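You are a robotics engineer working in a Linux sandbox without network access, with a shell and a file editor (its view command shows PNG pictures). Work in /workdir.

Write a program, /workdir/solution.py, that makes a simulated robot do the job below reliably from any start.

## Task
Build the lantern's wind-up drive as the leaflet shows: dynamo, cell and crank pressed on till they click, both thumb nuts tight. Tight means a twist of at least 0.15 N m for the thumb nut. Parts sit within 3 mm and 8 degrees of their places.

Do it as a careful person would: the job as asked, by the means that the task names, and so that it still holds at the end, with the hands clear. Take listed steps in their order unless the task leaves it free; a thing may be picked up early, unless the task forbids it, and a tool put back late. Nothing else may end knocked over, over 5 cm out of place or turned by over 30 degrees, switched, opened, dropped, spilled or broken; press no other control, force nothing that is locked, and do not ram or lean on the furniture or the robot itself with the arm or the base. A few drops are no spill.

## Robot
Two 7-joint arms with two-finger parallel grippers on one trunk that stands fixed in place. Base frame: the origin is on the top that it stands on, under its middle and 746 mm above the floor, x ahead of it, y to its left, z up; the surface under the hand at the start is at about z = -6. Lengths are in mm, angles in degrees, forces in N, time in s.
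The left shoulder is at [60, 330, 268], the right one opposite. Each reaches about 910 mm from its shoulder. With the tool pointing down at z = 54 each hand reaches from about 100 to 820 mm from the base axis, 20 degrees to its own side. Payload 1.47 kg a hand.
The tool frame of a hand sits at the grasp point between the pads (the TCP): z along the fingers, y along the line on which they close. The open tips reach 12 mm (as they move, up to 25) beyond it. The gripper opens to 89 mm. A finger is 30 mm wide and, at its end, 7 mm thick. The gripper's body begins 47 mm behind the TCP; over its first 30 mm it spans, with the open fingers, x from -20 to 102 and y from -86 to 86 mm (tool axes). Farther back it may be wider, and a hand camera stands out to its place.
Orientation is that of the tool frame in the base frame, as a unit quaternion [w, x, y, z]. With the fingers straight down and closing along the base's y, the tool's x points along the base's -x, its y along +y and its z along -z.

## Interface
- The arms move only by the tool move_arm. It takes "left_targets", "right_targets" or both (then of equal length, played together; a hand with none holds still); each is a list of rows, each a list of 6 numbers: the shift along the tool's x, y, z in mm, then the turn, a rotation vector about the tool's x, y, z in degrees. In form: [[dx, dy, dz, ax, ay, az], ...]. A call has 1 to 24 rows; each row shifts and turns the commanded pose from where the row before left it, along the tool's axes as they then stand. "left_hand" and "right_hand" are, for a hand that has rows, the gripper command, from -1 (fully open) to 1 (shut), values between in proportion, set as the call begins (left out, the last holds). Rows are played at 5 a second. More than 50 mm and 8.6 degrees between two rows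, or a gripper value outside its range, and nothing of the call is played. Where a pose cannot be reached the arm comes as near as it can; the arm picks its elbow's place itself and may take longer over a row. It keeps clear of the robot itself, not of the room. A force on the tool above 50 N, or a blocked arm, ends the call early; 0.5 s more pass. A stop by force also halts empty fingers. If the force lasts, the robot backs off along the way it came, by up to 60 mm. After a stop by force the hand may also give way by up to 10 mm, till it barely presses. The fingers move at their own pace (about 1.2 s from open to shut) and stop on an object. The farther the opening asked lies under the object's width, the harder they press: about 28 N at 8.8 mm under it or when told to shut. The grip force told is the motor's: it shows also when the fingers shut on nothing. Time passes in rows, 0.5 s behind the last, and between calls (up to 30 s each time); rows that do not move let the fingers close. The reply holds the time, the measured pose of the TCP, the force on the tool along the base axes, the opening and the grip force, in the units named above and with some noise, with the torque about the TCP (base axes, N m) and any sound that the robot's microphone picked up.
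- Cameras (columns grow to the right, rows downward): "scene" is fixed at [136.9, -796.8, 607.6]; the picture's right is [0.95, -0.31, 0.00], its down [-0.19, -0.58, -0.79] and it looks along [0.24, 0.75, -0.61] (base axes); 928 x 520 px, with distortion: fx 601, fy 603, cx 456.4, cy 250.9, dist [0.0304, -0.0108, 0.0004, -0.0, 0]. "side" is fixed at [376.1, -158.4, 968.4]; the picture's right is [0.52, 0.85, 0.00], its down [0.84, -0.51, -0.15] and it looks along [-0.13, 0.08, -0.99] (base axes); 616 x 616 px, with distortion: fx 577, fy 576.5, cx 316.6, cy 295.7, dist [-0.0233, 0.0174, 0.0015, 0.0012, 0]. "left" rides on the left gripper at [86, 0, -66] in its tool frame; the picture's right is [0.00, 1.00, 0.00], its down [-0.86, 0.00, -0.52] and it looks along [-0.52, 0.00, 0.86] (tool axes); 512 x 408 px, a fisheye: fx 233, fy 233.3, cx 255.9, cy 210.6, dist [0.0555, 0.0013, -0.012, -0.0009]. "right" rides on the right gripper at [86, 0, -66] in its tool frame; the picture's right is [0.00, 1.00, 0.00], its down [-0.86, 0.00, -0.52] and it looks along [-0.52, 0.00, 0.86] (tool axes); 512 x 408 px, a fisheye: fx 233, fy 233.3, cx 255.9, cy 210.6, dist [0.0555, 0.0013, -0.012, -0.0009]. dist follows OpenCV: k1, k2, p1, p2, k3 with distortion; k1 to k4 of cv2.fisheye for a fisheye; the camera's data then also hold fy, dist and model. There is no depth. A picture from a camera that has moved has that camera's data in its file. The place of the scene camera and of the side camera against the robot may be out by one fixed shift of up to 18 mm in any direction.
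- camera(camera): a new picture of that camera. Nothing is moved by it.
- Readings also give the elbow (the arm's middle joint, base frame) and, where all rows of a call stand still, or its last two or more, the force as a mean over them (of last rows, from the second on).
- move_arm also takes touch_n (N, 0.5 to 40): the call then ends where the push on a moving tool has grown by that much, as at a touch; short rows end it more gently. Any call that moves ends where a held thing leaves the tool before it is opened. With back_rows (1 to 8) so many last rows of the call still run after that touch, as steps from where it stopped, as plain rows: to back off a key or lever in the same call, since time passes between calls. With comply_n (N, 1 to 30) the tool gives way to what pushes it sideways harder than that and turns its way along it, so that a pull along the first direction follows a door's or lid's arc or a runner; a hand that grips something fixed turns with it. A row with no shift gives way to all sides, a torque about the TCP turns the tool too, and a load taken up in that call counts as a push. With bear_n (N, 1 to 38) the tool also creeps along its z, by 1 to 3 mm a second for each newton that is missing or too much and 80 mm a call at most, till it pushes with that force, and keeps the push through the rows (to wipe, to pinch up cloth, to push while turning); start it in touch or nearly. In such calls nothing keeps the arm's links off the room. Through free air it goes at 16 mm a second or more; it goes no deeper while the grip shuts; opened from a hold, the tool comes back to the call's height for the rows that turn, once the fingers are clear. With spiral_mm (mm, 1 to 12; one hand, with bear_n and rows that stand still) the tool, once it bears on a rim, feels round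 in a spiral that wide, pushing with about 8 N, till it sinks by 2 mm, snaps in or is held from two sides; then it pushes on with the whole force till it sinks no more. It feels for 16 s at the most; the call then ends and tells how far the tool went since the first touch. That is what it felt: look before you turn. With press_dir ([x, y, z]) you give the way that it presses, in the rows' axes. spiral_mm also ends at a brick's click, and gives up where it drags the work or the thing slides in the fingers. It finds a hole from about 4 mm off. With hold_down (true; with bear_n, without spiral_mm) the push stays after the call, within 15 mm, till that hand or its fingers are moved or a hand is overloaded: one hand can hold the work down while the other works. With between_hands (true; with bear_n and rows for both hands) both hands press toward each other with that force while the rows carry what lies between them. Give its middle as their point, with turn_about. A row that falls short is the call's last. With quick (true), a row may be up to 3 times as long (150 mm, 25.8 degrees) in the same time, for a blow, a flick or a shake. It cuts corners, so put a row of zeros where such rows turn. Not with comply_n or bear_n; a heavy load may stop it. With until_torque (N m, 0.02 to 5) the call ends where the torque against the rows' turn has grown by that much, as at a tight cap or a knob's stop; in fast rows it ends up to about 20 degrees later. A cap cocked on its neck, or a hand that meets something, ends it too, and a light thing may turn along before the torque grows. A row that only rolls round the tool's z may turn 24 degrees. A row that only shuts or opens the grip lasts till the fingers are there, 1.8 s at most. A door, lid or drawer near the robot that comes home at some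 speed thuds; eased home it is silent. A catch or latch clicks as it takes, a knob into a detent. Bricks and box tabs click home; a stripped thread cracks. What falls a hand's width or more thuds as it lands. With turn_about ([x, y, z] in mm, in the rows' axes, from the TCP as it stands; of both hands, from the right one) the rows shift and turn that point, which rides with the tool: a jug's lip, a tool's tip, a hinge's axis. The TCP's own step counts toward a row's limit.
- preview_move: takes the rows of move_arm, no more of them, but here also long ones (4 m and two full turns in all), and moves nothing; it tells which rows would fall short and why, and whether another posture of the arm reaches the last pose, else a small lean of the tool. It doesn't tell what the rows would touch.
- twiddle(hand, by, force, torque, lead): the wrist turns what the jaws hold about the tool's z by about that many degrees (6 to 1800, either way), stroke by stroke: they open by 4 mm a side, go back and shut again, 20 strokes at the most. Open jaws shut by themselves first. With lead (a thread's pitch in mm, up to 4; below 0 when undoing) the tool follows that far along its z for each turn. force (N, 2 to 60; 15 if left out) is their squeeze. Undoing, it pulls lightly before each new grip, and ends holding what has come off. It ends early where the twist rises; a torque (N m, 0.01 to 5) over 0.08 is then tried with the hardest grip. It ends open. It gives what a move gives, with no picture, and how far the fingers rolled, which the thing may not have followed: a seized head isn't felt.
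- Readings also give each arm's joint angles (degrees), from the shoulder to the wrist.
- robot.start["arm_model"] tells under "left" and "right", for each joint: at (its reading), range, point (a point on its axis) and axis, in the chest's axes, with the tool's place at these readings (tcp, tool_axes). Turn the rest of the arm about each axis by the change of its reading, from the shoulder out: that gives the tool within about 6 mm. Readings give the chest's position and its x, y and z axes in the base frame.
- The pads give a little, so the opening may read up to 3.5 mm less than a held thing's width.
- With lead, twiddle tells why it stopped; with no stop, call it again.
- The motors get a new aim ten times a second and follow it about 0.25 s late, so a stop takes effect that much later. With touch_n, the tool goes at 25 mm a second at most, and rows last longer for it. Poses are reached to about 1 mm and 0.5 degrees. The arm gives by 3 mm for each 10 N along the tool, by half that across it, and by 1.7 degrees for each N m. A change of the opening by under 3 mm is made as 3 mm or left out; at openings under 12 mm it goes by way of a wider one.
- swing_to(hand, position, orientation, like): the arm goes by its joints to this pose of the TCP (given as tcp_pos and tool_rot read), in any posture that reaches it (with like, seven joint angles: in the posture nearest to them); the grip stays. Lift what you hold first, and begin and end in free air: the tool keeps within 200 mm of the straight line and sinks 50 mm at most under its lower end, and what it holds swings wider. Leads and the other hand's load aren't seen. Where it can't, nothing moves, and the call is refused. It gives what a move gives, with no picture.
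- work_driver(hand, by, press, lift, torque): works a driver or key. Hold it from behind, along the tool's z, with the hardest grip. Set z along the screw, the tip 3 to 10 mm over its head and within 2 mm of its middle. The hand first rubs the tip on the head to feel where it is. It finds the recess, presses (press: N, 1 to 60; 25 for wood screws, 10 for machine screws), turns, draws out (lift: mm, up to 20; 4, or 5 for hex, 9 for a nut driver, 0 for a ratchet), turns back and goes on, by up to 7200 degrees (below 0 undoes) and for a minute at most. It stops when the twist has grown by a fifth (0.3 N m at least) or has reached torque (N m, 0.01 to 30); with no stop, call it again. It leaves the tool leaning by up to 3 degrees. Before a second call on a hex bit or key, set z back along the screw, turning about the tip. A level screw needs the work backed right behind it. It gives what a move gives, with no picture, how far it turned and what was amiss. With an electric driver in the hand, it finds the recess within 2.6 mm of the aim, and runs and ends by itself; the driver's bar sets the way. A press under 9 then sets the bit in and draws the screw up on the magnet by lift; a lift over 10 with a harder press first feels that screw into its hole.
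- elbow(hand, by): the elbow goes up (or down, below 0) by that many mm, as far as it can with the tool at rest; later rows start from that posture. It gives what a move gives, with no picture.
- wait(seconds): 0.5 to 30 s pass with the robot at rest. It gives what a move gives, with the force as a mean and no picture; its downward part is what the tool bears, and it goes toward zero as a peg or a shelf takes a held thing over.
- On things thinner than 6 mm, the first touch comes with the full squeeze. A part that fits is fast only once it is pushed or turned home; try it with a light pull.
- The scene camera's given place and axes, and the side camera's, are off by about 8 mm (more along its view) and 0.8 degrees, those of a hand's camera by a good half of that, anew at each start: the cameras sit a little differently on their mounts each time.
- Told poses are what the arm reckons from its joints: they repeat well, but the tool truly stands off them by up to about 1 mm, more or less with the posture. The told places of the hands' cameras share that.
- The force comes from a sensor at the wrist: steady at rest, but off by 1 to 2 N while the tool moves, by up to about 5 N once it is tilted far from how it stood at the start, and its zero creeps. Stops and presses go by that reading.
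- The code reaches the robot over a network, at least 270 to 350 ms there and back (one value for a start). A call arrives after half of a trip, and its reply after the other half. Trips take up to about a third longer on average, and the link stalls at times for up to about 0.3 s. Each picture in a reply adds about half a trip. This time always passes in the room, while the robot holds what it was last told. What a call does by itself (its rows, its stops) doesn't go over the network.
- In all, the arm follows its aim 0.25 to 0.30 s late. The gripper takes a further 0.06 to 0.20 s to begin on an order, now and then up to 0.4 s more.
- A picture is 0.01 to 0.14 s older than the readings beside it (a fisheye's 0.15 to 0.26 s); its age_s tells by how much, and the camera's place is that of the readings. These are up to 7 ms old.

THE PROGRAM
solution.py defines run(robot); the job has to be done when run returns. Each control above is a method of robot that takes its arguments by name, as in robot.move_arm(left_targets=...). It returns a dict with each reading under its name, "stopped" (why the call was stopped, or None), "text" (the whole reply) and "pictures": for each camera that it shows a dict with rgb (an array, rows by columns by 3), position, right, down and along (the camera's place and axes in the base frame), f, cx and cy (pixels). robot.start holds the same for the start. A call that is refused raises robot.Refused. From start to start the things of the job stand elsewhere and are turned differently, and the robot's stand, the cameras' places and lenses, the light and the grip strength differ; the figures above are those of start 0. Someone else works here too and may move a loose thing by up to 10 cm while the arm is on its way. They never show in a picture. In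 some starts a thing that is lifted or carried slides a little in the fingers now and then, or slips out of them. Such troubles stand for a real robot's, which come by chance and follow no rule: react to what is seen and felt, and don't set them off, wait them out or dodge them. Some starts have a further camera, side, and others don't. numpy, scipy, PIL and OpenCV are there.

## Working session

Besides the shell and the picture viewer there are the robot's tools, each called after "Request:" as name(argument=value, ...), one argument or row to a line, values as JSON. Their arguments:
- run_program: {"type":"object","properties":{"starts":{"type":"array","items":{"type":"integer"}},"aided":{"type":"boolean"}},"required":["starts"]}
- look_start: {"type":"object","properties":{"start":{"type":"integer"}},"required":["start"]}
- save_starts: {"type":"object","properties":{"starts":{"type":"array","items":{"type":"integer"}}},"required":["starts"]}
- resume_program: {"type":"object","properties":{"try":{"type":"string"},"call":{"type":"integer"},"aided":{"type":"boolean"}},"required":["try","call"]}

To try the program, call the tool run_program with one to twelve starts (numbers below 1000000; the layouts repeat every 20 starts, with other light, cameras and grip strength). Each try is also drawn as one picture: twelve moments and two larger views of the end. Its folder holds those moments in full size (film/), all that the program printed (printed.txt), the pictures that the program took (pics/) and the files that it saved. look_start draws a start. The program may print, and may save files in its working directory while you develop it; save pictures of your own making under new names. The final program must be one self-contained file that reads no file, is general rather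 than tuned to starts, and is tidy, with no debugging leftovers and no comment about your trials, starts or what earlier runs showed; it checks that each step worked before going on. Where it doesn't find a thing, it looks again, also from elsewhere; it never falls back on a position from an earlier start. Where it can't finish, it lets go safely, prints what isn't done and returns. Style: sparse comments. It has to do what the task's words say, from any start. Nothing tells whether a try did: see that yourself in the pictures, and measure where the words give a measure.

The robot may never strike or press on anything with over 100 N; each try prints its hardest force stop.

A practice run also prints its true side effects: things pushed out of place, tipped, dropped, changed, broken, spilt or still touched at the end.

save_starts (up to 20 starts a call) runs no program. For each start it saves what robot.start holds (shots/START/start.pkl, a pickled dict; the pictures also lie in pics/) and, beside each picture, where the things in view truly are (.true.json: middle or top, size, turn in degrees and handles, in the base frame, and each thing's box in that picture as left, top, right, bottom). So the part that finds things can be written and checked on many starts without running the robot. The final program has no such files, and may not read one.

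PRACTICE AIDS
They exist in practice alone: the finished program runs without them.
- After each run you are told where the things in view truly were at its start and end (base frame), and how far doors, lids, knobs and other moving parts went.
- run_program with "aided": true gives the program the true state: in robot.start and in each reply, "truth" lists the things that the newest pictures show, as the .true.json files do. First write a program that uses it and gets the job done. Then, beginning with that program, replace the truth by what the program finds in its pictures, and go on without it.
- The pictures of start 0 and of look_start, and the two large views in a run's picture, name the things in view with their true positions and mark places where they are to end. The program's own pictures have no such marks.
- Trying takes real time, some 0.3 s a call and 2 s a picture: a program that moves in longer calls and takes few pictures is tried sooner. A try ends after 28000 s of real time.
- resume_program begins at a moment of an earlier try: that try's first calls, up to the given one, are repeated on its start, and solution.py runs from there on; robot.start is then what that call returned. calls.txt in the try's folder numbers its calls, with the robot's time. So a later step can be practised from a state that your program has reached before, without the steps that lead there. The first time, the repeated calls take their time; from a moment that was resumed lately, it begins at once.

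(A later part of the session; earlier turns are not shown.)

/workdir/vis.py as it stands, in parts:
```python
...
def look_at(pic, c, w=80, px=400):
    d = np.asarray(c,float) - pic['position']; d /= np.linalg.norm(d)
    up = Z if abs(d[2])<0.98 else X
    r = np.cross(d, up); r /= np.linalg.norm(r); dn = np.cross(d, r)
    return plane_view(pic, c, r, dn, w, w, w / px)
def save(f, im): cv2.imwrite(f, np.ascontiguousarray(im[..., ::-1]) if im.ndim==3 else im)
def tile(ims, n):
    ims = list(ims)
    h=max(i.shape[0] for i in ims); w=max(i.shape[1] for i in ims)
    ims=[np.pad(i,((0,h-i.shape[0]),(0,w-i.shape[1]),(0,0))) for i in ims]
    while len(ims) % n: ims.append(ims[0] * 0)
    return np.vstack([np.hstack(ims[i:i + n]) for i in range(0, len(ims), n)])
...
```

```bash
cd /workdir && cat src/c_arm.py src/d_plan.py
```

```text
# ---------------------------------------------------------------- arms

DOWN = turn(Y, 180)
FULL_OPEN = 88.8
STILL = [0.0] * 6


class Trouble(Exception):
    pass


def tip_reach(opening):
    """How far the finger tips stand beyond the TCP."""
    return np.sqrt(55.0 ** 2 - (opening / 2 - 9) ** 2) - 29.9


class Chain:
    def __init__(self, model, chest):
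        self.at = np.array(model["at"])
        self.low, self.high = np.array(model["range"]).T
        self.points = apply(chest, model["point"])
        self.axes = unit(model["axis"]) @ chest[:3, :3].T
        tool = shift(model["tcp"])
        tool[:3, :3] = Rot.from_matrix(np.transpose(model["tool_axes"])).as_matrix()
        self.tool = chest @ tool

    def forward(self, q):
        turns = Rot.from_rotvec(self.axes * np.radians(q - self.at)[:, None]).as_matrix()
        T, points, axes = np.eye(4), np.zeros((7, 3)), np.zeros((7, 3))
        for i in range(7):
            points[i], axes[i] = T[:3, :3] @ self.points[i] + T[:3, 3], T[:3, :3] @ self.axes[i]
            T[:3, :3] = T[:3, :3] @ turns[i]
            T[:3, 3] = points[i] - T[:3, :3] @ self.points[i]
        return T @ self.tool, points, axes

    def solve(self, T, seed):
        """Joint angles for T that keep the seed's upper-arm roll, or None."""
        q = np.array(seed, float)
        for _ in range(25):
            now, points, axes = self.forward(q)
            err = np.r_[(T[:3, 3] - now[:3, 3]) / 300, np.radians(rotvec(T @ inv(now)))]
            if np.abs(err).max() < 2e-4:
                return q
            J = np.hstack([np.cross(axes, now[:3, 3] - points) / 300, axes]).T
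            J[:, 2] = 0
            dq = np.degrees(J.T @ np.linalg.solve(J @ J.T + 1e-3 * np.eye(6), err))
            q += dq * min(1, 35 / np.abs(dq[:6]).max())
        return None

    def margin(self, q):
        return np.minimum(q - self.low, self.high - q)

    def postures(self, T):
        way = heading(apply(T, [0, 0, -250]) - self.points[0]) * np.sign(self.axes[0, 2])
        for upper, roll, bend in ((0, 0, 60), (25, -155, -45), (-25, 155, -45)):
            q = np.array([way, 0, upper, 125, roll, bend, 0], float)
            q[6] = heading((inv(self.forward(q)[0]) @ T)[:3, 0]) * np.sign(self.axes[6] @ self.tool[:3, 2])
            q = self.solve(T, q)
            if q is not None:
                q[[0, 4, 6]] = wrap(q[[0, 4, 6]])
                if self.margin(q).min() > 3:
                    yield q


def rows_between(A, B, step):
    way, twist = B[:3, 3] - A[:3, 3], rotvec(inv(A) @ B)
    n = int(np.ceil(max(norm(way) / step, norm(twist) / 8) - 1e-4))
    return [np.r_[way @ (A @ spin(twist * i / n))[:3, :3], twist] / n for i in range(n)]


class Arm:
    def __init__(self, robot, name, readings):
        self.robot, self.name, self.readings = robot, name, readings
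        chest = shift(readings["chest position"])
        chest[:3, :3] = np.transpose(readings["chest axes"])
        self.chain = Chain(readings["arm_model"][name], chest)
        self.aim = self.pose
        self.load = None

    def read(self, key):
        return np.array(self.readings[f"{self.name}_{key}"], float)

    @property
    def pose(self):
        T = shift(self.read("tcp_pos"))
        T[:3, :3] = Rot.from_quat(np.roll(self.read("tool_rot"), -1)).as_matrix()
        return T

    @property
    def joints(self):
        return self.read("joint angles")

    @property
    def opening(self):
        return float(self.read("opening"))

    @property
    def force(self):
        return self.read("ft_force")

    def call(self, control, **args):
        reply = getattr(self.robot, control)(**args)
        self.readings.update(reply)
        return reply

    def play(self, rows, opening=None, **options):
        options[self.name + "_targets"] = [[float(v) for v in row] for row in rows]
        if opening is not None:
            options[self.name + "_hand"] = float(np.clip(1 - 2 * opening / FULL_OPEN, -1, 1))
        return self.call("move_arm", **options)

    def grip(self, opening):
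        return self.play([STILL], opening)

    def rest(self, seconds=0.5):
        return self.call("wait", seconds=seconds)

    def is_at(self, T, mm=3.0):
        return norm(self.pose[:3, 3] - T[:3, 3]) < mm and norm(rotvec(inv(self.pose) @ T)) < 2

    def follow(self, poses, step=35.0, **options):
        """Play rows through the poses. Returns why it stopped, or None."""
        rows, last = [], self.aim
        for i, T in enumerate(poses):
            ahead = inv(last) @ poses[min(i + 1, len(poses) - 1)]
            if 0 < i < len(poses) - 1 and norm(ahead[:3, 3]) < step and norm(rotvec(ahead)) < 8:
                continue
            rows, last = rows + rows_between(last, T, step), T
        stopped = None
        for batch in np.array_split(rows, -(-len(rows) // 24)) if rows else ():
            stopped = self.play(batch, **options)["stopped"]
            if stopped:
                break
        self.aim = last.copy() if self.is_at(last, 2.0) and not stopped else self.pose
        return stopped

    def reach(self, poses, step=35.0, **options):
        stopped = self.follow(poses, step, **options)
        if not stopped and not self.is_at(poses[-1], 2.0) and self.is_at(poses[-1], 15.0):
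            stopped = self.follow(poses[-1:], step, **options)
        if stopped or not self.is_at(poses[-1]):
            raise Trouble(stopped or f"the {self.name} arm fell short")

    def swing(self, T, q):
        try:
            self.call("swing_to", hand=self.name, position=T[:3, 3].tolist(), like=q.tolist(),
                      orientation=np.roll(Rot.from_matrix(T[:3, :3]).as_quat(), 1).tolist())
        except self.robot.Refused as why:
            raise Trouble(f"the {self.name} arm cannot swing there: {why}")
        self.aim = T.copy() if self.is_at(T, 2.0) else self.pose


# ---------------------------------------------------------------- free ways

CAMERA_AT = np.array([86.0, 0.0, -66.0])


def finger_boxes(opening):
    half, tip, boxes = opening / 2, tip_reach(opening), []
    for x, y0, y1, z0, z1 in ((15, 0, 7, -40, 0), (10, 0, 11, -40, -14), (15, 0, 22, -55, -32), (15, 0, 42, -95, -47)):
        boxes += [(-x, x, half + y0, half + y1, tip + z0, tip + z1), (-x, x, -half - y1, -half - y0, tip + z0, tip + z1)]
    return boxes


@functools.lru_cache(maxsize=None)
def hand_shape(*openings):
    body = [(-24, 24, -52, 52, -85, -47), (-33, 33, -52, 52, -150, -85), (66, 104, -20, 20, -95, -50),
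            (20, 80, -10, 10, -140, -70)]
    shape = Shape([(0, 0, 40, -190, -125), (0, 0, 52, -290, -170)], body + sum(map(finger_boxes, openings), []))
    shape.corners = shape.surface(45.0)[0]
    return shape


def arm_balls(chain, q):
    """The column, the links and the wrist as spheres (x, y, z, r)."""
    T, at, _ = chain.forward(q)
    runs = ((at[0] * [1, 1, 0], at[0] * [1, 1, 0.45], 3, 56), (at[0] * [1, 1, 0.75], at[0], 2, 84),
            (at[0], at[3], 5, 62), (at[3], at[4], 6, 52), (at[4], apply(T, [0, 0, -247]), 2, 50))
    return T, np.vstack([np.c_[np.linspace(a, b, n), np.full(n, r)] for a, b, n, r in runs])


MAST = np.array([(0, 0, z, r) for z, r in ((10, 58), (45, 58), (80, 55))] + [(-30, 0, z, 40) for z in range(120, 700, 50)])


def ball_gap(a, b):
    return (norm(a[:, None, :3] - b[None, :, :3]) - a[:, None, 3] - b[None, :, 3]).min()


class Space:
    """What a hand has to keep clear of."""

    def __init__(self, board, points):
        self.board, self.points = board, points
        self.to_board, self.to_leaflet = inv(board), inv(board @ LEAFLET_PLACE)

    def height(self, P):
        P = apply(self.to_board, P)
        return np.minimum(BOARD.distance(P), P[..., 2] + BOARD_DEPTH)

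    def leaflet_gap(self, P):
        P = apply(self.to_leaflet, P)
        P[..., 1] = np.minimum(P[..., 1], 0)
        return LEAFLET.distance(P)

    def gap(self, shape, outline, T):
        """Least distance of a shape from the things, and from the ground."""
        P = apply(inv(T), self.points)
        P = P[((P > outline.min(0) - 20) & (P < outline.max(0) + 20)).all(1)]
        outline = apply(T, outline)
        things = shape.distance(P).min() if len(P) else 20.0
        return min(things, 20.0, self.leaflet_gap(outline).min() - 4), self.height(outline).min()

    def hand_gap(self, T, *openings):
        shape = hand_shape(*(int(round(w)) for w in openings))
        return self.gap(shape, shape.corners, T)


class Mover:
    def __init__(self, robot):
        readings = dict(robot.start)
        self.robot = robot
        self.arms = {name: Arm(robot, name, readings) for name in HANDS}

    def other(self, arm):
        return self.arms[HANDS[arm.name == "left"]]

    def body_gap(self, arm, q, space):
        T, balls = arm_balls(arm.chain, q)
        corners = apply(T, hand_shape(60).corners)
        hand = np.c_[corners, np.zeros(len(corners))]
        moving = np.vstack([hand, balls[-5:]])
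        fixed = np.vstack([balls[:5], balls[:5] * [1, -1, 1, 1], MAST])
        links = balls[7:]
        room = np.minimum(space.leaflet_gap(links[:, :3]), space.height(links[:, :3]) - 50) - links[:, 3] - 15
        return min(ball_gap(moving, fixed), ball_gap(hand, balls[5:13]), room.min())

    def strain(self, arm, q, space):
        """How awkward a posture is; inf if it cannot be had."""
        margin = arm.chain.margin(q)
        gap = self.body_gap(arm, q, space) if margin.min() > 2 else -1
        if gap < 0:
            return np.inf
        tight = np.maximum(1 - margin / [15, 15, 15, 10, 10, 15, 25], 0) ** 2
        straight = max(1 - abs(q[5]) / 25, 0) + max(1 - (q[3] - 25) / 25, 0)
        return 3 * tight.sum() + 3 * max(1 - gap / 35, 0) ** 2 + 3 * straight + 2 * (q[5] < 0) + abs(q[4]) / 150

    def posture(self, arm, poses, space):
        """The easiest posture at the first pose from which the others follow: (strain, joints)."""
        best = (np.inf, None)
        if norm(apply(poses[0], [0, 0, -247]) - arm.chain.points[0]) > 725:
            return best
        for first in arm.chain.postures(poses[0]):
            q, cost = first, self.strain(arm, first, space)
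            for T in poses[1:]:
                after = arm.chain.solve(T, q) if np.isfinite(cost) else None
                if after is None or np.abs(after - q).max() > 60:
                    cost = np.inf
                    break
                q, cost = after, max(cost, self.strain(arm, after, space))
            if cost < best[0]:
                best = (cost, first)
            if best[0] < 3:
                break
        return best

    def path_gap(self, arm, T, space):
        gap = min(space.hand_gap(T, arm.opening))
        if arm.load:
            kind, held = arm.load
            gap = min(gap, *space.gap(kind.shape, kind.points, T @ held))
        return gap

    def joint_path(self, arm, qa, qb):
        way = norm(arm.chain.forward(qa)[0][:3, 3] - arm.chain.forward(qb)[0][:3, 3])
        return np.linspace(qa, qb, int(max(np.abs(qb - qa).max() / 5, way / 15)) + 2)

    def route(self, arm, goal, q, space):
        """Tool poses up, across and down to the goal, at the lowest height that is clear."""
        start, chain = arm.pose, arm.chain
        flip = abs(q[4] - arm.joints[4]) > 100 or q[5] * arm.joints[5] < 0
        lowest = space.board[2, 3] + 190 if flip else min(start[2, 3], goal[2, 3])
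        for level in lowest + np.arange(0, 260, 25):
            A, B = (shift(0, 0, max(level - T[2, 3], 0)) @ T for T in (start, goal))
            qa, qb = chain.solve(A, arm.joints), chain.solve(B, q)
            if qa is None or qb is None:
                continue
            joints = self.joint_path(arm, qa, qb)
            across = [chain.forward(j)[0] for j in joints]
            need = min(12, self.path_gap(arm, A, space) - 1, self.path_gap(arm, B, space) - 1)
            if need < 5 or any(self.path_gap(arm, T, space) < need for T in across):
                continue
            if any(self.path_gap(arm, blend(B, goal, s), space) < 1 for s in (0.25, 0.5, 0.75)):
                continue
            if self.body_gap(arm, qb, space) < -3:
                continue
            if flip or all(self.body_gap(arm, j, space) > -8 for j in joints[1:-1:2]):
                return A, across[1:-1], B, qb, flip
        raise Trouble(f"no free way for the {arm.name} arm")

    def travel(self, arm, goal, q, space):
        A, across, B, qb, flip = self.route(arm, goal, q, space)
        arm.reach([A] if flip else [A] + across + [B])
        elbows = [arm.chain.forward(j)[1][3] for j in (arm.joints, qb)]
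        if flip or np.abs(arm.joints - qb).max() > 25 or norm(elbows[0] - elbows[1]) > 35:
            arm.swing(B, qb)
        arm.reach([goal])

    def park(self, arm, space):
        side = np.sign(arm.chain.points[0][1])
        goal = shift(290, side * 560, 270) @ turn(Z, side * 135) @ DOWN
        if not arm.is_at(goal):
            self.travel(arm, goal, self.posture(arm, [goal], space)[1], space)

    def go(self, arm, goal, space, q=None):
        if q is None:
            q = self.posture(arm, [goal], space)[1]
        if q is None:
            raise Trouble(f"out of the {arm.name} arm's reach")
        self.park(self.other(arm), space)
        self.travel(arm, goal, q, space)

    def view_poses(self, arm, point, size, seen, solids, wanted):
        """Upright tool poses whose camera sees the point, the most telling first."""
        tilt, way, far, yaw = np.array(list(itertools.product(
            np.radians([12, 28, 42]), np.radians(np.arange(0, 360, 30)), (135, 175, 240), np.arange(0, 360, 30)))).T
        back = np.stack([np.sin(tilt) * np.cos(way), np.sin(tilt) * np.sin(way), np.cos(tilt)], 1)
        yaw = yaw + heading(-arm.pose[:3, 0])
        ahead = np.stack([np.cos(np.radians(yaw)), np.sin(np.radians(yaw)), 0 * yaw], 1)
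        tcp = point + back * far[:, None] + ahead * CAMERA_AT[0] + Z * CAMERA_AT[2]
        half = np.degrees(size / far)
        pitch = np.degrees(np.arctan2(-(back * ahead).sum(1), back[:, 2]))
        aside = np.degrees(np.arcsin(np.abs(np.cross(back, ahead)[:, 2])))
        top = np.where(aside + half < arm.opening / 5, 60, 40)
        cost = far / 60 + aside / 40 + norm(tcp - arm.pose[:3, 3]) / 400 + np.abs(wrap(yaw - yaw[0])) / 150
        cost += 3 * np.maximum(1 - (norm(tcp[:, :2] - arm.chain.points[0][:2]) - 200) / 60, 0)
        cost += 100 * ((pitch + half > top) | (pitch - half < -14 + aside ** 2 / 120))
        for eye in seen:
            cost += 4 * np.maximum(1 - np.degrees(np.arccos(np.minimum(back @ unit(eye - point), 1))) / 45, 0)
        if wanted is not None:
            cost += 6 * (0.7 - back @ wanted)
        for shape, T in solids:
            cost += 5 * (np.abs(shape.hits(apply(inv(T), point), back @ T[:3, :3], 3.0) - 130) < 125)
        return [(cost[i], shift(tcp[i]) @ turn(Z, yaw[i]) @ DOWN) for i in np.argsort(cost)[:300] if cost[i] < 50]

    def go_see(self, arm, point, size, space, seen=(), solids=(), wanted=None):
        found = []
        for cost, T in self.view_poses(arm, point, size, seen, solids, wanted):
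            if len(found) > 3 and cost > min(f[0] for f in found):
                break
            if min(space.hand_gap(T, arm.opening)) > 14:
                strain, q = self.posture(arm, [T], space)
                if q is not None:
                    found.append((cost + strain + 2 * (q[5] < 0) + abs(q[6] - arm.joints[6]) / 200, T, q))
        for _, T, q in sorted(found, key=lambda f: f[0])[:4]:
            try:
                return self.go(arm, T, space, q)
            except Trouble:
                continue
        raise Trouble(f"the {arm.name} camera cannot get there")
```

```bash
cd /workdir && cat dbg.py lg.sh exp2.py fitdims.py vis.py truth.py
```

```text
import pickle
class Spy:
    def __init__(s, robot, quiet=False):
        s.r = robot; s.start = robot.start; s.Refused = robot.Refused; s.n = 0; s.log = open('log.txt', 'w'); s.last = dict(robot.start)
    def __getattr__(s, name):
        def f(**a):
            s.n += 1
            try:
                r = getattr(s.r, name)(**a)
            except s.r.Refused as e:
                print(s.n, name, 'REFUSED', e, {k: np.round(v, 1).tolist() for k, v in a.items() if k in ('position', 'like')}, file=s.log, flush=True); raise
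            s.last.update(r)
            h = a.get('hand') or ('left' if 'left_targets' in a else 'right' if 'right_targets' in a else getattr(s, 'h', 'right') if 'h' in s.__dict__ else 'right')
            s.h = h
            opts = {k: (np.round(np.sum(v, 0), 1).tolist() if 'targets' in k else round(v, 2) if isinstance(v, float) else v) for k, v in a.items() if k not in ('position', 'like', 'orientation', 'hand')}
            extra = [l for l in r['text'].split('\n') if not l.startswith(('left_', 'right_', 'chest', 'clock', 'left joints', 'right joints'))]
            st = f"t{r['clock']} p{r[h + '_tcp_pos']} F{r[h + '_ft_force']} M{r[h + '_wrist_torque']} o{r[h + '_opening']} g{r[h + '_finger_force']}" if h + '_tcp_pos' in r else ''
            if name == 'swing_to': st += f" q{np.round(r[h + '_joint angles']).astype(int).tolist()}"
            print(s.n, h[0], name, str(opts).replace("'", '').replace(' ', ''), st.replace(', ', ','), r['stopped'] or '', ' | '.join(extra), file=s.log, flush=True)
            return r
        return f
    def note(s, *a):
        print('##', *a, file=s.log, flush=True)
grep -v 'camera' $1/log.txt | sed 's/\(right\|left\)_targets://; s/\(right\|left\)_hand/h/; s/{seconds:0.5}//;s/\.0,/,/g; s/\.0\]/]/g; s/move_arm/mv/; s/-0,/0,/g; s/lantern //g; s/, /,/g'
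KINDS = {'yellow gear': YELLOW, 'blue gear': BLUE, 'white gear': WHITE, 'dynamo': DYNAMO, 'storage cell': CELL, 'thumb nut': NUT, 'lantern crank': CRANK, 'axle': AXLE, 'top plate': PLATE}
def run(robot):
    import time
    robot = Spy(robot); m = Mover(robot); L, R = m.arms['left'], m.arms['right']
    rng = np.random.default_rng(int(robot.start['left_tcp_pos'][0]))
    tr = robot.start['truth']; f = [t for t in tr if 'frame' in t['name']][0]
    F = shift(f['centre'][0], f['centre'][1], f['foot_top_z'][0]) @ turn(Z, f['yaw'])
    pts = [apply(F, FRAME.surface(5)[0]), apply(F, HOLDERS.surface(5)[0])]
    for t in tr:
        if t['name'] in KINDS:
            k = KINDS[t['name']]; pts.append(apply(shift(t['centre']) @ turn(Z, t['yaw']) @ shift(-k.middle), k.points))
    space = Space(F, np.vstack(pts)); n = [0]
    def snap(a, tag, c=None):
        r = robot.camera(camera=a.name)
        pickle.dump((r['pictures'][a.name], {k: v for k, v in a.readings.items() if k not in ('pictures', 'truth', 'text')}, r['truth'], c), open(f'snap{n[0]:03d}_{a.name}_{tag}.pkl', 'wb')); n[0] += 1
    def vp(c, dist, yaw, lean, off):
        T = turn(Z, yaw) @ turn(Y, lean) @ DOWN
        d = (T @ turn(Y, -off))[:3, 2]
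        return placed(T, c - d * dist - T[:3, :3] @ CAMERA_AT), d
    y0 = f['yaw'] + 90
    todo = [t for t in tr if t['name'] in KINDS and t['name'] != 'axle'] + [t for t in tr if t['name'] == 'axle'][1:2]
    for a, s in ((R, 1), (L, -1)):
        for tag, T in [('survey', shift(apply(F, [s * 200, -50, 270])) @ turn(Z, y0 - s * 30) @ DOWN), ('survey', shift(apply(F, [s * 50, -50, 270])) @ turn(Z, y0 - s * 10) @ DOWN)] + \
              [('frame', vp(apply(F, [0, 0, 30]), d, y0 - s * y, l, o)[0]) for d, y, l, o in ((190, 10, -20, 25), (170, 10, 20, 15), (190, 90, 0, 20), (190, 150, 0, 25))]:
            try: m.go(a, T, space); snap(a, tag)
            except Trouble as e: robot.note('trouble', e); print('trouble', tag, e)
        for t in list(todo):
            c = np.array(t['centre'])
            if a is R and c[1] > 0: continue
            todo.remove(t); dirs = []
            for k in range(3):
                try:
                    m.go_see(a, c, min(KINDS[t['name']].radius, 35), space, dirs, [(FRAME, F), (LEAFLET, F @ LEAFLET_PLACE)]); snap(a, t['name'].split()[-1] if 'gear' not in t['name'] else t['name'].split()[0], c); dirs.append(apply(a.pose, CAMERA_AT))
                except Trouble as e: print('trouble', t['name'], e)
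    print('cpu', time.process_time())
import sys; sys.path.insert(0,'src')
import pickle,glob
from a_geom import *
from vis import save,tile,look_at
from scipy.optimize import least_squares
from scipy.spatial import cKDTree
class V:
    def __init__(s,pic):
        s.pic=pic; s.lens=Lens(pic); s.T=told_pose(pic); s.img=cv2.GaussianBlur(pic['rgb'].astype(np.float32),(0,0),0.6)
def curve(v,Tc,shape,T,step):
    M=inv(Tc)@T; eye=inv(M)[:3,3]
    p,t=shape.edges(eye,step); uv=v.lens.project(apply(M,p)); tt=unit(v.lens.project(apply(M,p+0.1*t))-uv)
    return uv,tt,tt[:,::-1]*[1,-1]
def match(v,uv,t,n,w):
    s=np.arange(-w-1,w+1.01,0.5)
    pr=sum(sample(v.img,(uv+k*t)[:,None]+s[None,:,None]*n[:,None]) for k in(-1,0,1))/3
    g=norm(pr[:,2:]-pr[:,:-2]); s=s[1:-1]
    pk=(g[:,1:-1]>=g[:,2:])&(g[:,1:-1]>g[:,:-2])
    sc=pk*np.minimum(g[:,1:-1],30)*np.exp(-0.5*(s[1:-1]/w*1.5)**2)
    i=sc.argmax(1)+1; r=np.arange(len(i)); a,b,c=g[r,i-1],g[r,i],g[r,i+1]
    off=s[i]+0.25*(a-c)/np.minimum(a-2*b+c,-1e-6)
    ok=(sc.max(1)>4)&(uv[:,1]>4)&(uv[:,1]<400)&(norm(uv-v.lens.c)<250)
    return (uv+off[:,None]*n)[ok],t[ok]
def fitdims(views,make,x0,sig,ws=(4,3,2,1.5,1.5),out='/tmp/a.png',show=None,size=100,px=400,cols=4):
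    x=np.array(x0,float); x0=x.copy(); sig=np.array(sig,float)
    for w in ws:
        sh,T,C=make(x)
        obs=[match(v,*curve(v,v.T@C,sh,T,1.0),w) for v in views]
        def f(x):
            sh,T,C=make(x);o=[]
            for v,(ob,ot) in zip(views,obs):
                uv,t,n=curve(v,v.T@C,sh,T,0.4)
                k=lambda u,t:np.c_[u,3*(t[:,0]**2-t[:,1]**2),6*t[:,0]*t[:,1]]
                i=cKDTree(k(uv,t)).query(k(ob,ot))[1]
                o.append(((ob-uv[i])*n[i]).sum(1)*np.sign((t[i]*ot).sum(1)))
            return np.concatenate(o)
        r=f(x);J=np.stack([np.clip((f(x+0.05*e)-r)/0.05,-6,6) for e in np.eye(len(x))],1);d=0*x
        for _ in range(6):
            W=1/(1+((r+J@d)/(0.25*w))**2)
            d=-np.linalg.solve((J.T*W)@J+np.diag(1/sig**2),(J.T*W)@r+(x-x0)/sig**2)
        x+=d
    print('med',np.median(np.abs(r)),len(r))
    sh,T,C=make(x);ims=[]
    for v in (views if show is None else [views[i] for i in show]):
        uv,_,_=curve(v,v.T@C,sh,T,1.0); c=(uv.min(0)+uv.max(0))/2; k=px/(np.ptp(uv,axis=0).max()*1.25)
        A=np.array([[-k,0,px/2+k*c[0]],[0,-k,px/2+k*c[1]]]);im=cv2.warpAffine((255*(v.pic['rgb']/255)**0.7).astype(np.uint8),A,(px,px),flags=cv2.INTER_CUBIC)
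        for q in uv@A[:,:2].T+A[:,2]: cv2.circle(im,tuple(np.round(q).astype(int)),1,(0,255,255),-1)
        ims.append(im)
    if out: save(out,tile(ims,cols))
    return x,ims
if __name__=='__main__':
    views=[V(pickle.load(open(f,'rb'))[0]) for f in sorted(glob.glob('runs/003_start0/snap*frame.pkl'))]
    names='x y z yaw c0 c1 c2 c3 c4 c5 hb hr wr pl pr rp hp b1 b2 b3 rb h1 h2 h3 rh dx dro dri dh cx cy cro cri ch'.split()
    x0=[391,-150,3,-86.6,-3.12,4.6,-6.79,.18,-.32,-.04,5.5,8,2,-90,90,9,62,-23,10,43,5.5,30,40,50,3.4,-55,17.5,15,12,-60,-33,12,9.8,15]
    def make(x):
        d=type('d',(),dict(zip(names,x)))
        sh=Shape([(d.pl,0,d.rp,d.hb,d.hp),(d.pr,0,d.rp,d.hb,d.hp),(d.pl,0,3,d.hp,76),(d.pr,0,3,d.hp,76),(d.b1,0,d.rb,d.hb,d.h1),(d.b2,0,d.rb,d.hb,d.h2),(d.b3,0,d.rb,d.hb,d.h3),(d.dx,0,d.dro,d.hb,d.dh),(d.cx,d.cy,d.cro,d.hb,d.ch)],
            [(-106,106,-50,50,0,d.hb),(-106,106,-50,-50+d.wr,0,d.hr),(-106,106,50-d.wr,50,0,d.hr)],[(d.b1,0,d.rh,d.h1),(d.b2,0,d.rh,d.h2),(d.b3,0,d.rh,d.h3),(d.dx,0,d.dri,d.dh),(d.cx,d.cy,d.cri,d.ch)])
        return sh,shift(x[:3])@turn(Z,x[3]),shift(x[4:7])@spin(x[7:10])
    x,_=fitdims(views,make,x0,[3]*len(x0),show=(0,4,10,11),px=800,cols=2)
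    print({n:round(float(v),2) for n,v in zip(names,x)})
import numpy as np, cv2, pickle, glob
from base import *
def project(pic, P):
    P = np.asarray(P, float)
    d = P - pic['position']
    x, y, z = d @ pic['right'], d @ pic['down'], d @ pic['along']
    k = pic['dist']
    if pic['model'] == 'fisheye':
        r = np.hypot(x, y) + 1e-9; t = np.arctan2(r, z); t2 = t * t
        s = t * (1 + t2 * (k[0] + t2 * (k[1] + t2 * (k[2] + t2 * k[3])))) / r
        u, v = x * s, y * s
    else:
        x, y = x / z, y / z; r2 = x * x + y * y
        s = 1 + r2 * (k[0] + r2 * (k[1] + r2 * k[4]))
        u = x * s + 2 * k[2] * x * y + k[3] * (r2 + 2 * x * x)
        v = y * s + k[2] * (r2 + 2 * y * y) + 2 * k[3] * x * y
    return np.stack([pic['f'] * u + pic['cx'], pic['fy'] * v + pic['cy']], -1)
def plane_view(pic, c, eu, ev, w, h, res):
    uu, vv = np.meshgrid((np.arange(int(w/res)) - w/res / 2) * res, (np.arange(int(h/res)) - h/res / 2) * res)
    P = np.asarray(c) + uu[..., None] * eu + vv[..., None] * ev
    m = project(pic, P).astype(np.float32)
    return cv2.remap(pic['rgb'], m[..., 0], m[..., 1], cv2.INTER_CUBIC)
def look_at(pic, c, w=80, px=400):
    d = np.asarray(c,float) - pic['position']; d /= np.linalg.norm(d)
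    up = Z if abs(d[2])<0.98 else X
    r = np.cross(d, up); r /= np.linalg.norm(r); dn = np.cross(d, r)
    return plane_view(pic, c, r, dn, w, w, w / px)
def save(f, im): cv2.imwrite(f, np.ascontiguousarray(im[..., ::-1]) if im.ndim==3 else im)
def tile(ims, n):
    ims = list(ims)
    h=max(i.shape[0] for i in ims); w=max(i.shape[1] for i in ims)
    ims=[np.pad(i,((0,h-i.shape[0]),(0,w-i.shape[1]),(0,0))) for i in ims]
    while len(ims) % n: ims.append(ims[0] * 0)
    return np.vstack([np.hstack(ims[i:i + n]) for i in range(0, len(ims), n)])
def rays(pic, uv):
    uv=np.asarray(uv,float)
    x=(uv[...,0]-pic['cx'])/pic['f']; y=(uv[...,1]-pic['cy'])/pic['fy']
    rd=np.hypot(x,y)+1e-9; t=rd.copy(); k=pic['dist']
    for _ in range(8):
        t2=t*t; t=rd/(1+t2*(k[0]+t2*(k[1]+t2*(k[2]+t2*k[3]))))
    s=np.sin(t)/rd
    return (x*s)[...,None]*pic['right']+(y*s)[...,None]*pic['down']+np.cos(t)[...,None]*pic['along']
def corr(pic, c):
    A=np.stack([pic['right'],pic['down'],pic['along']],1)
    q=dict(pic); q['position']=pic['position']+A@c[:3]
    A=A@Rot.from_rotvec(np.radians(c[3:6])).as_matrix()
    q['right'],q['down'],q['along']=A.T
    if len(c)>6:
        q['f']=pic['f']+c[6];q['fy']=pic['fy']+c[6];q['cx']=pic['cx']+c[7];q['cy']=pic['cy']+c[8]
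    return q
import json,glob,pickle
def truth(s):
    out=[]
    for f in sorted(glob.glob(f'shots/{s}/pics/*.true.json')):
        for t in json.load(open(f))['things']:
            if not any(o['name']==t['name'] and o['centre']==t['centre'] for o in out): out.append(t)
    return sorted(out,key=lambda t:t['name'])
if __name__=='__main__':
  for s in range(20):
    d=pickle.load(open(f'shots/{s}/start.pkl','rb'))
    print(s,d['left_tcp_pos'],d['right_tcp_pos'],list(d['pictures']),d['chest position'],d['pictures']['scene']['position'])
    print('   '+'; '.join(f"{t['name'].replace('lantern ','')} {[int(x) for x in t['centre']]} y{t['yaw']:.0f} t{t['tilt']}"+(f" {[int(x) for x in t['size']]}" if s<3 else '') for t in truth(s)))
```

View /workdir/start0/pics/000_scene.png

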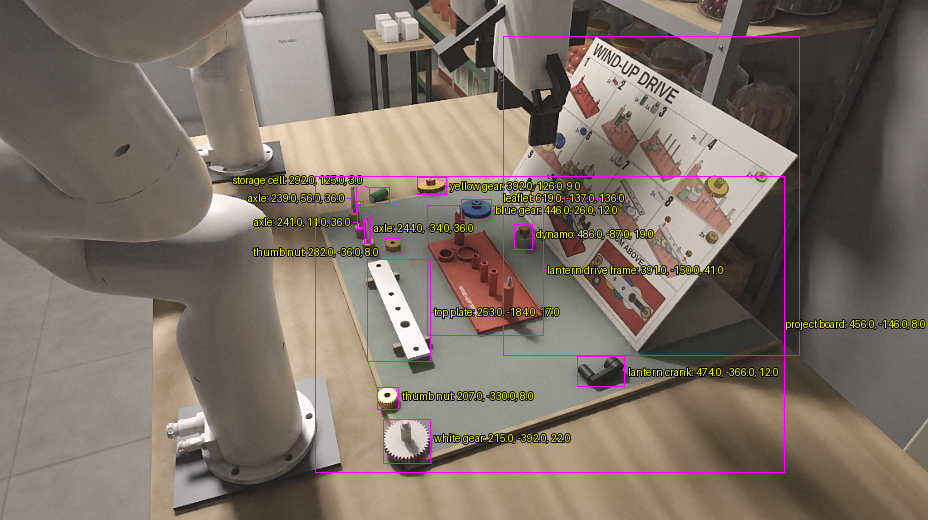

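```bash
cd /workdir && ls runs runs/006_start4 | head -80; python3 -c "
import pickle
p,r,t,c=pickle.load(open('runs/006_start4/snap000_right_survey.pkl','rb'))
print({k:(v if k!='rgb' else v.shape) for k,v in p.items()}); print(t[:3])
d=pickle.load(open('shots/0/start.pkl','rb')); print(d.keys()); print({k:(v if k!='rgb' else v.shape) for k,v in d['pictures']['scene'].items()})
"
```

```text
runs:
002_start0
003_start0
004_start0
005_start0
005_start14
005_start2
006_start13
006_start17
006_start18
006_start19
006_start4
006_start9

runs/006_start4:
calls.txt
film
film.png
log.txt
pics
printed.txt
snap000_right_survey.pkl
snap001_right_survey.pkl
snap002_right_frame.pkl
snap003_right_frame.pkl
snap004_right_frame.pkl
snap005_right_frame.pkl
snap006_right_white.pkl
snap007_right_white.pkl
snap008_right_white.pkl
snap009_right_plate.pkl
snap010_right_plate.pkl
snap011_right_plate.pkl
snap012_right_nut.pkl
snap013_right_nut.pkl
snap014_right_nut.pkl
snap015_right_nut.pkl
snap016_right_nut.pkl
snap017_right_nut.pkl
snap018_right_crank.pkl
snap019_right_crank.pkl
snap020_right_crank.pkl
snap021_left_survey.pkl
snap022_left_survey.pkl
snap023_left_frame.pkl
snap024_left_frame.pkl
snap025_left_frame.pkl
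snap026_left_frame.pkl
snap027_left_yellow.pkl
snap028_left_yellow.pkl
snap029_left_yellow.pkl
snap030_left_blue.pkl
snap031_left_blue.pkl
snap032_left_blue.pkl
snap033_left_dynamo.pkl
snap034_left_dynamo.pkl
snap035_left_dynamo.pkl
snap036_left_cell.pkl
snap037_left_cell.pkl
snap038_left_cell.pkl
snap039_left_axle.pkl
snap040_left_axle.pkl
snap041_left_axle.pkl
solution.py
{'position': array([ 262.5, -188.6,  342.9]), 'right': array([ 0.4362,  0.8998, -0.0031]), 'down': array([ 0.7705, -0.3717,  0.5179]), 'along': array([ 0.4648, -0.2283, -0.8554]), 'f': 233.0, 'cx': 255.9, 'cy': 210.6, 'fy': 233.3, 'dist': array([ 0.0555,  0.0013, -0.012 , -0.0009]), 'model': 'fisheye', 'age_s': 0.218, 'rgb': (408, 512, 3)}
[{'name': 'axle', 'centre': [221.0, 181.0, 41.0], 'size': [6.0, 6.0, 66.0], 'yaw': -86.0, 'tilt': 0, 'foot_top_z': [8.0, 74.0]}, {'name': 'axle', 'centre': [224.0, 136.0, 41.0], 'size': [6.0, 6.0, 66.0], 'yaw': -86.0, 'tilt': 0, 'foot_top_z': [8.0, 74.0]}, {'name': 'axle', 'centre': [227.0, 91.0, 41.0], 'size': [6.0, 6.0, 66.0], 'yaw': -86.0, 'tilt': 0, 'foot_top_z': [8.0, 74.0]}]
dict_keys(['stopped', 'text', 'clock', 'left_tcp_pos', 'left_tool_rot', 'left_ft_force', 'left_wrist_torque', 'left_opening', 'left_finger_force', 'left_joint angles', 'left_elbow', 'right_tcp_pos', 'right_tool_rot', 'right_ft_force', 'right_wrist_torque', 'right_opening', 'right_finger_force', 'right_joint angles', 'right_elbow', 'chest position', 'chest axes', 'pictures', 'arm_model'])
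{'position': array([ 136.9, -796.8,  607.6]), 'right': array([ 0.951 , -0.3091,  0.    ]), 'down': array([-0.1884, -0.5796, -0.7928]), 'along': array([ 0.245 ,  0.754 , -0.6094]), 'f': 601.0, 'cx': 456.4, 'cy': 250.9, 'fy': 603.0, 'dist': array([ 0.0304, -0.0108,  0.0004, -0.    ,  0.    ]), 'model': 'radial', 'age_s': 0.041, 'rgb': (520, 928, 3)}
```

```bash
cd /workdir && cat > /tmp/s.py <<'E'
import pickle,glob,numpy as np,cv2
from vis import *
ims=[]
for r in ['005_start0','005_start2','005_start14','006_start4','006_start9','006_start13','006_start17','006_start18','006_start19']:
    fs=sorted(glob.glob(f'runs/{r}/snap*survey.pkl'))
    for f in fs:
        p=pickle.load(open(f,'rb'))[0]
        ims.append(cv2.resize(p['rgb'][::-1,::-1],None,fx=0.6,fy=0.6,interpolation=cv2.INTER_AREA))
save('/tmp/a.png',tile(ims,6))
E
PYTHONPATH=. python3 /tmp/s.py
```

```text
Traceback (most recent call last):
  File "/tmp/s.py", line 1, in <module>
    import pickle,glob,numpy as np,cv2
ModuleNotFoundError: No module named 'cv2'
```

View /tmp/a.png

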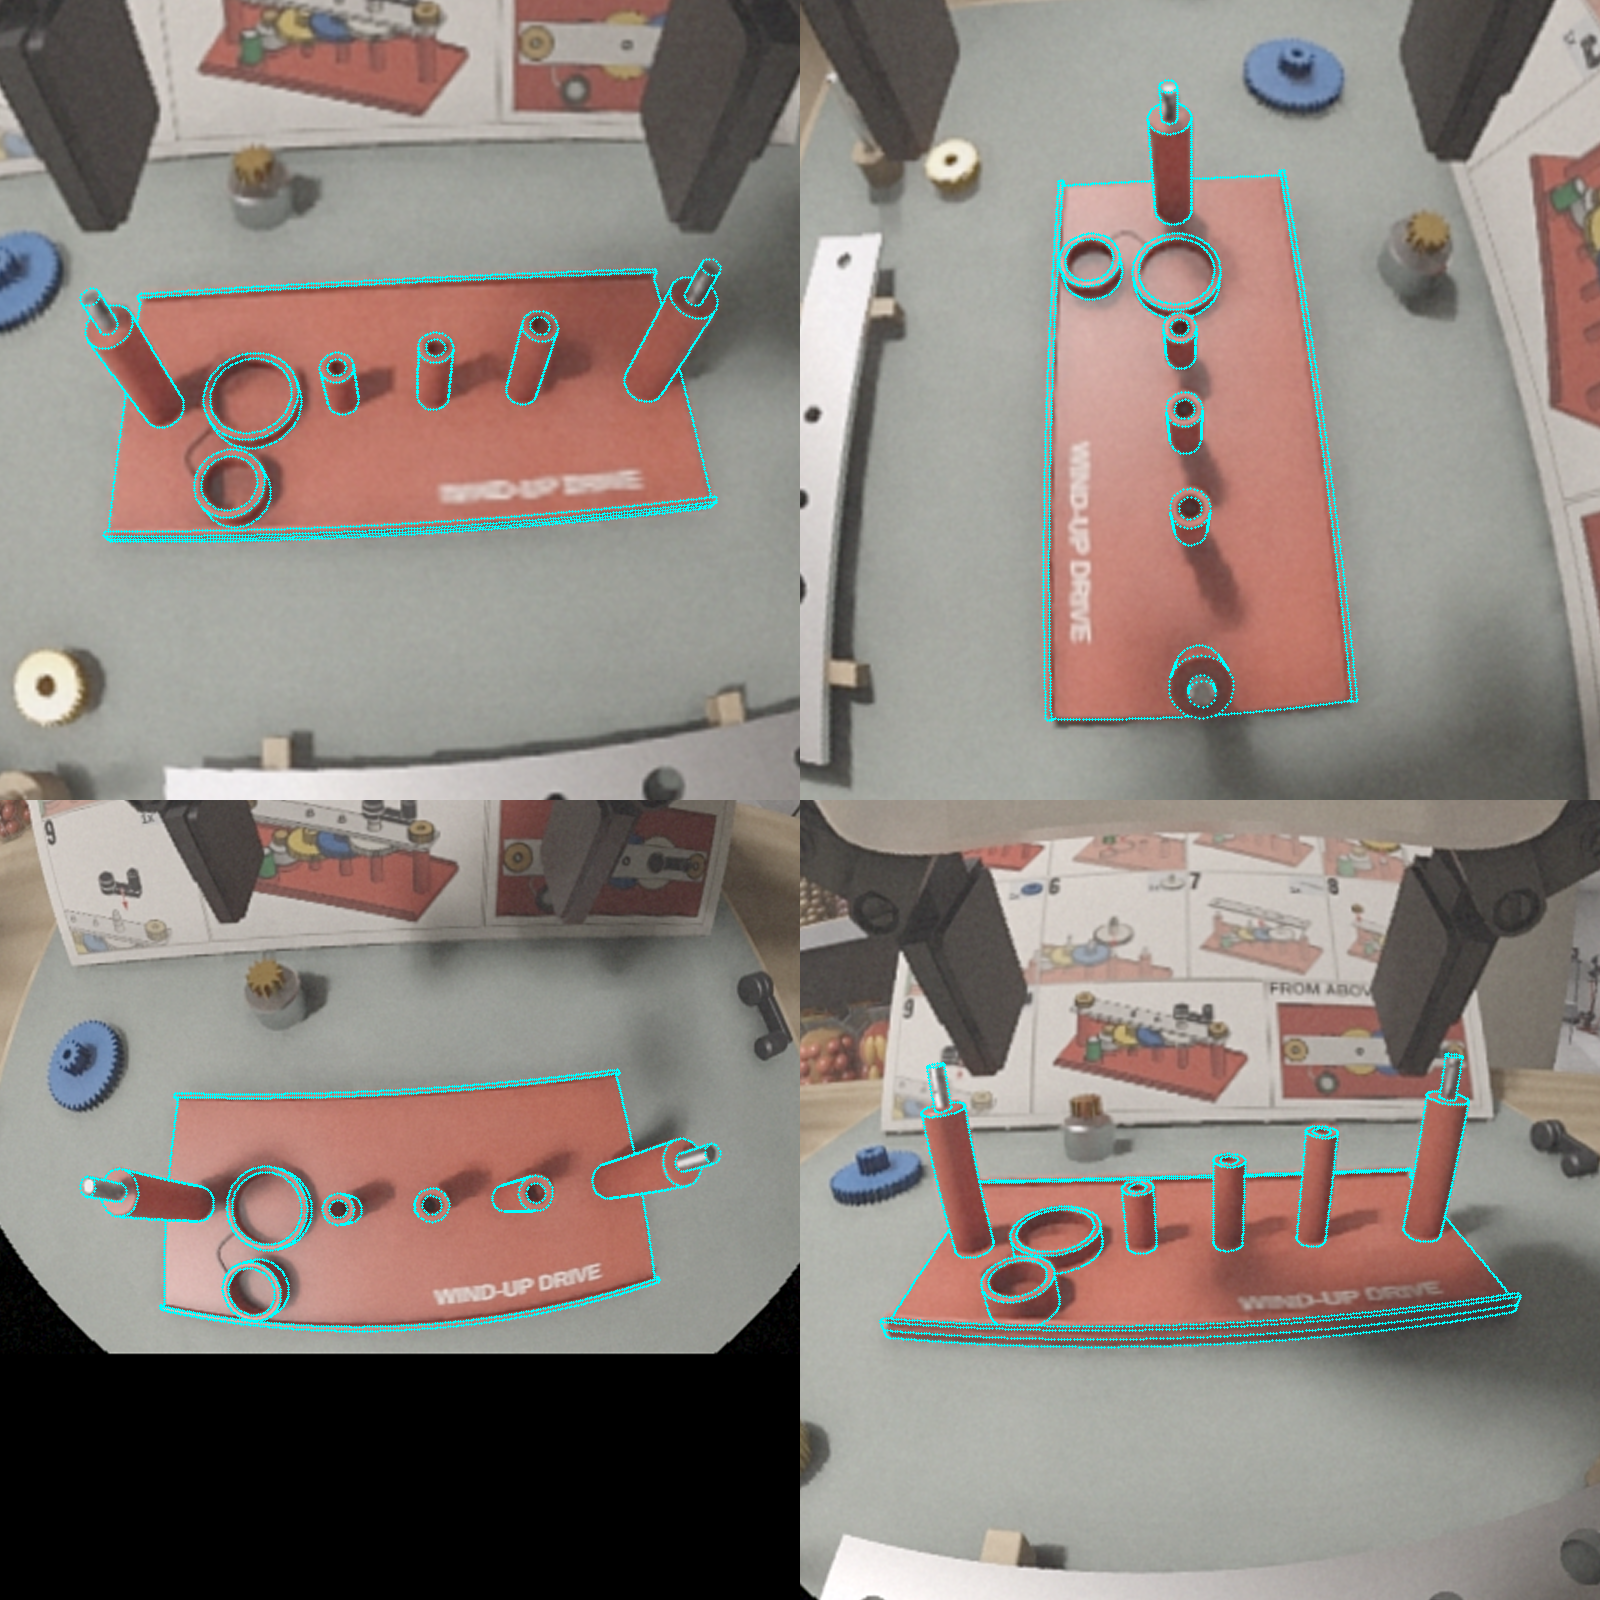

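```bash
cd /workdir && python3 - < /tmp/s.py
```

```text
(no output)
```

View /tmp/a.png

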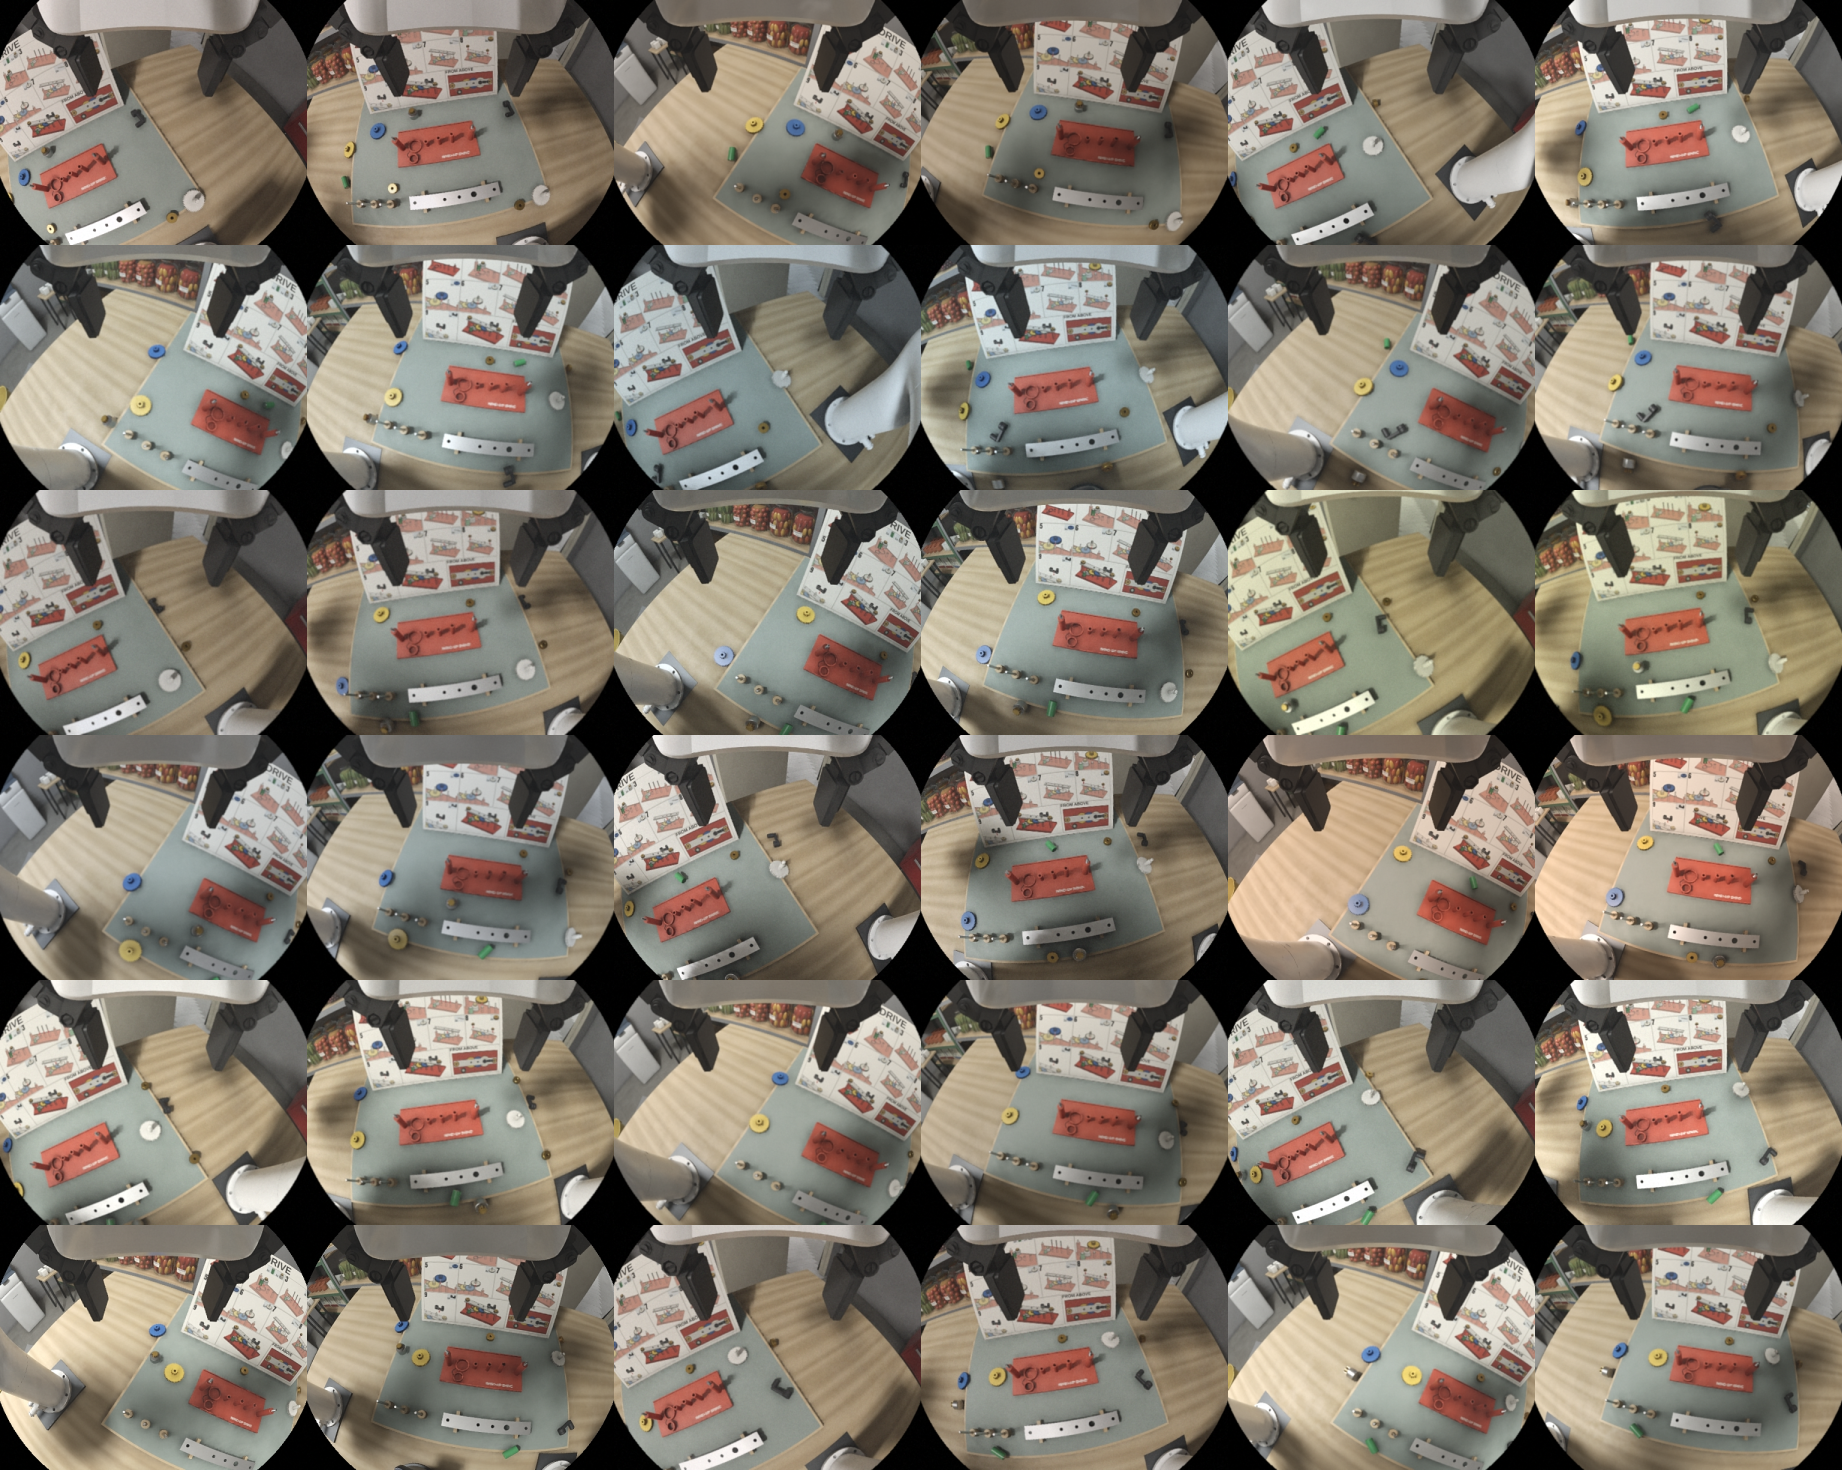

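```bash
cd /workdir && cat > /tmp/s.py <<'E'
import pickle,glob,numpy as np,cv2
from vis import *
ims=[]
RUNS=['005_start0','005_start2','005_start14','006_start4','006_start9','006_start13','006_start17','006_start18','006_start19']
for r in RUNS:
  for tag in ('dynamo','nut','cell','crank'):
    for f in sorted(glob.glob(f'runs/{r}/snap*{tag}.pkl')):
        p,_,_,c=pickle.load(open(f,'rb'))
        ims.append(look_at(p,c,75 if tag=='crank' else 60,128))
print(len(ims))
save('/tmp/a.png',tile(ims,15))
E
python3 - < /tmp/s.py
```

```text
134
```

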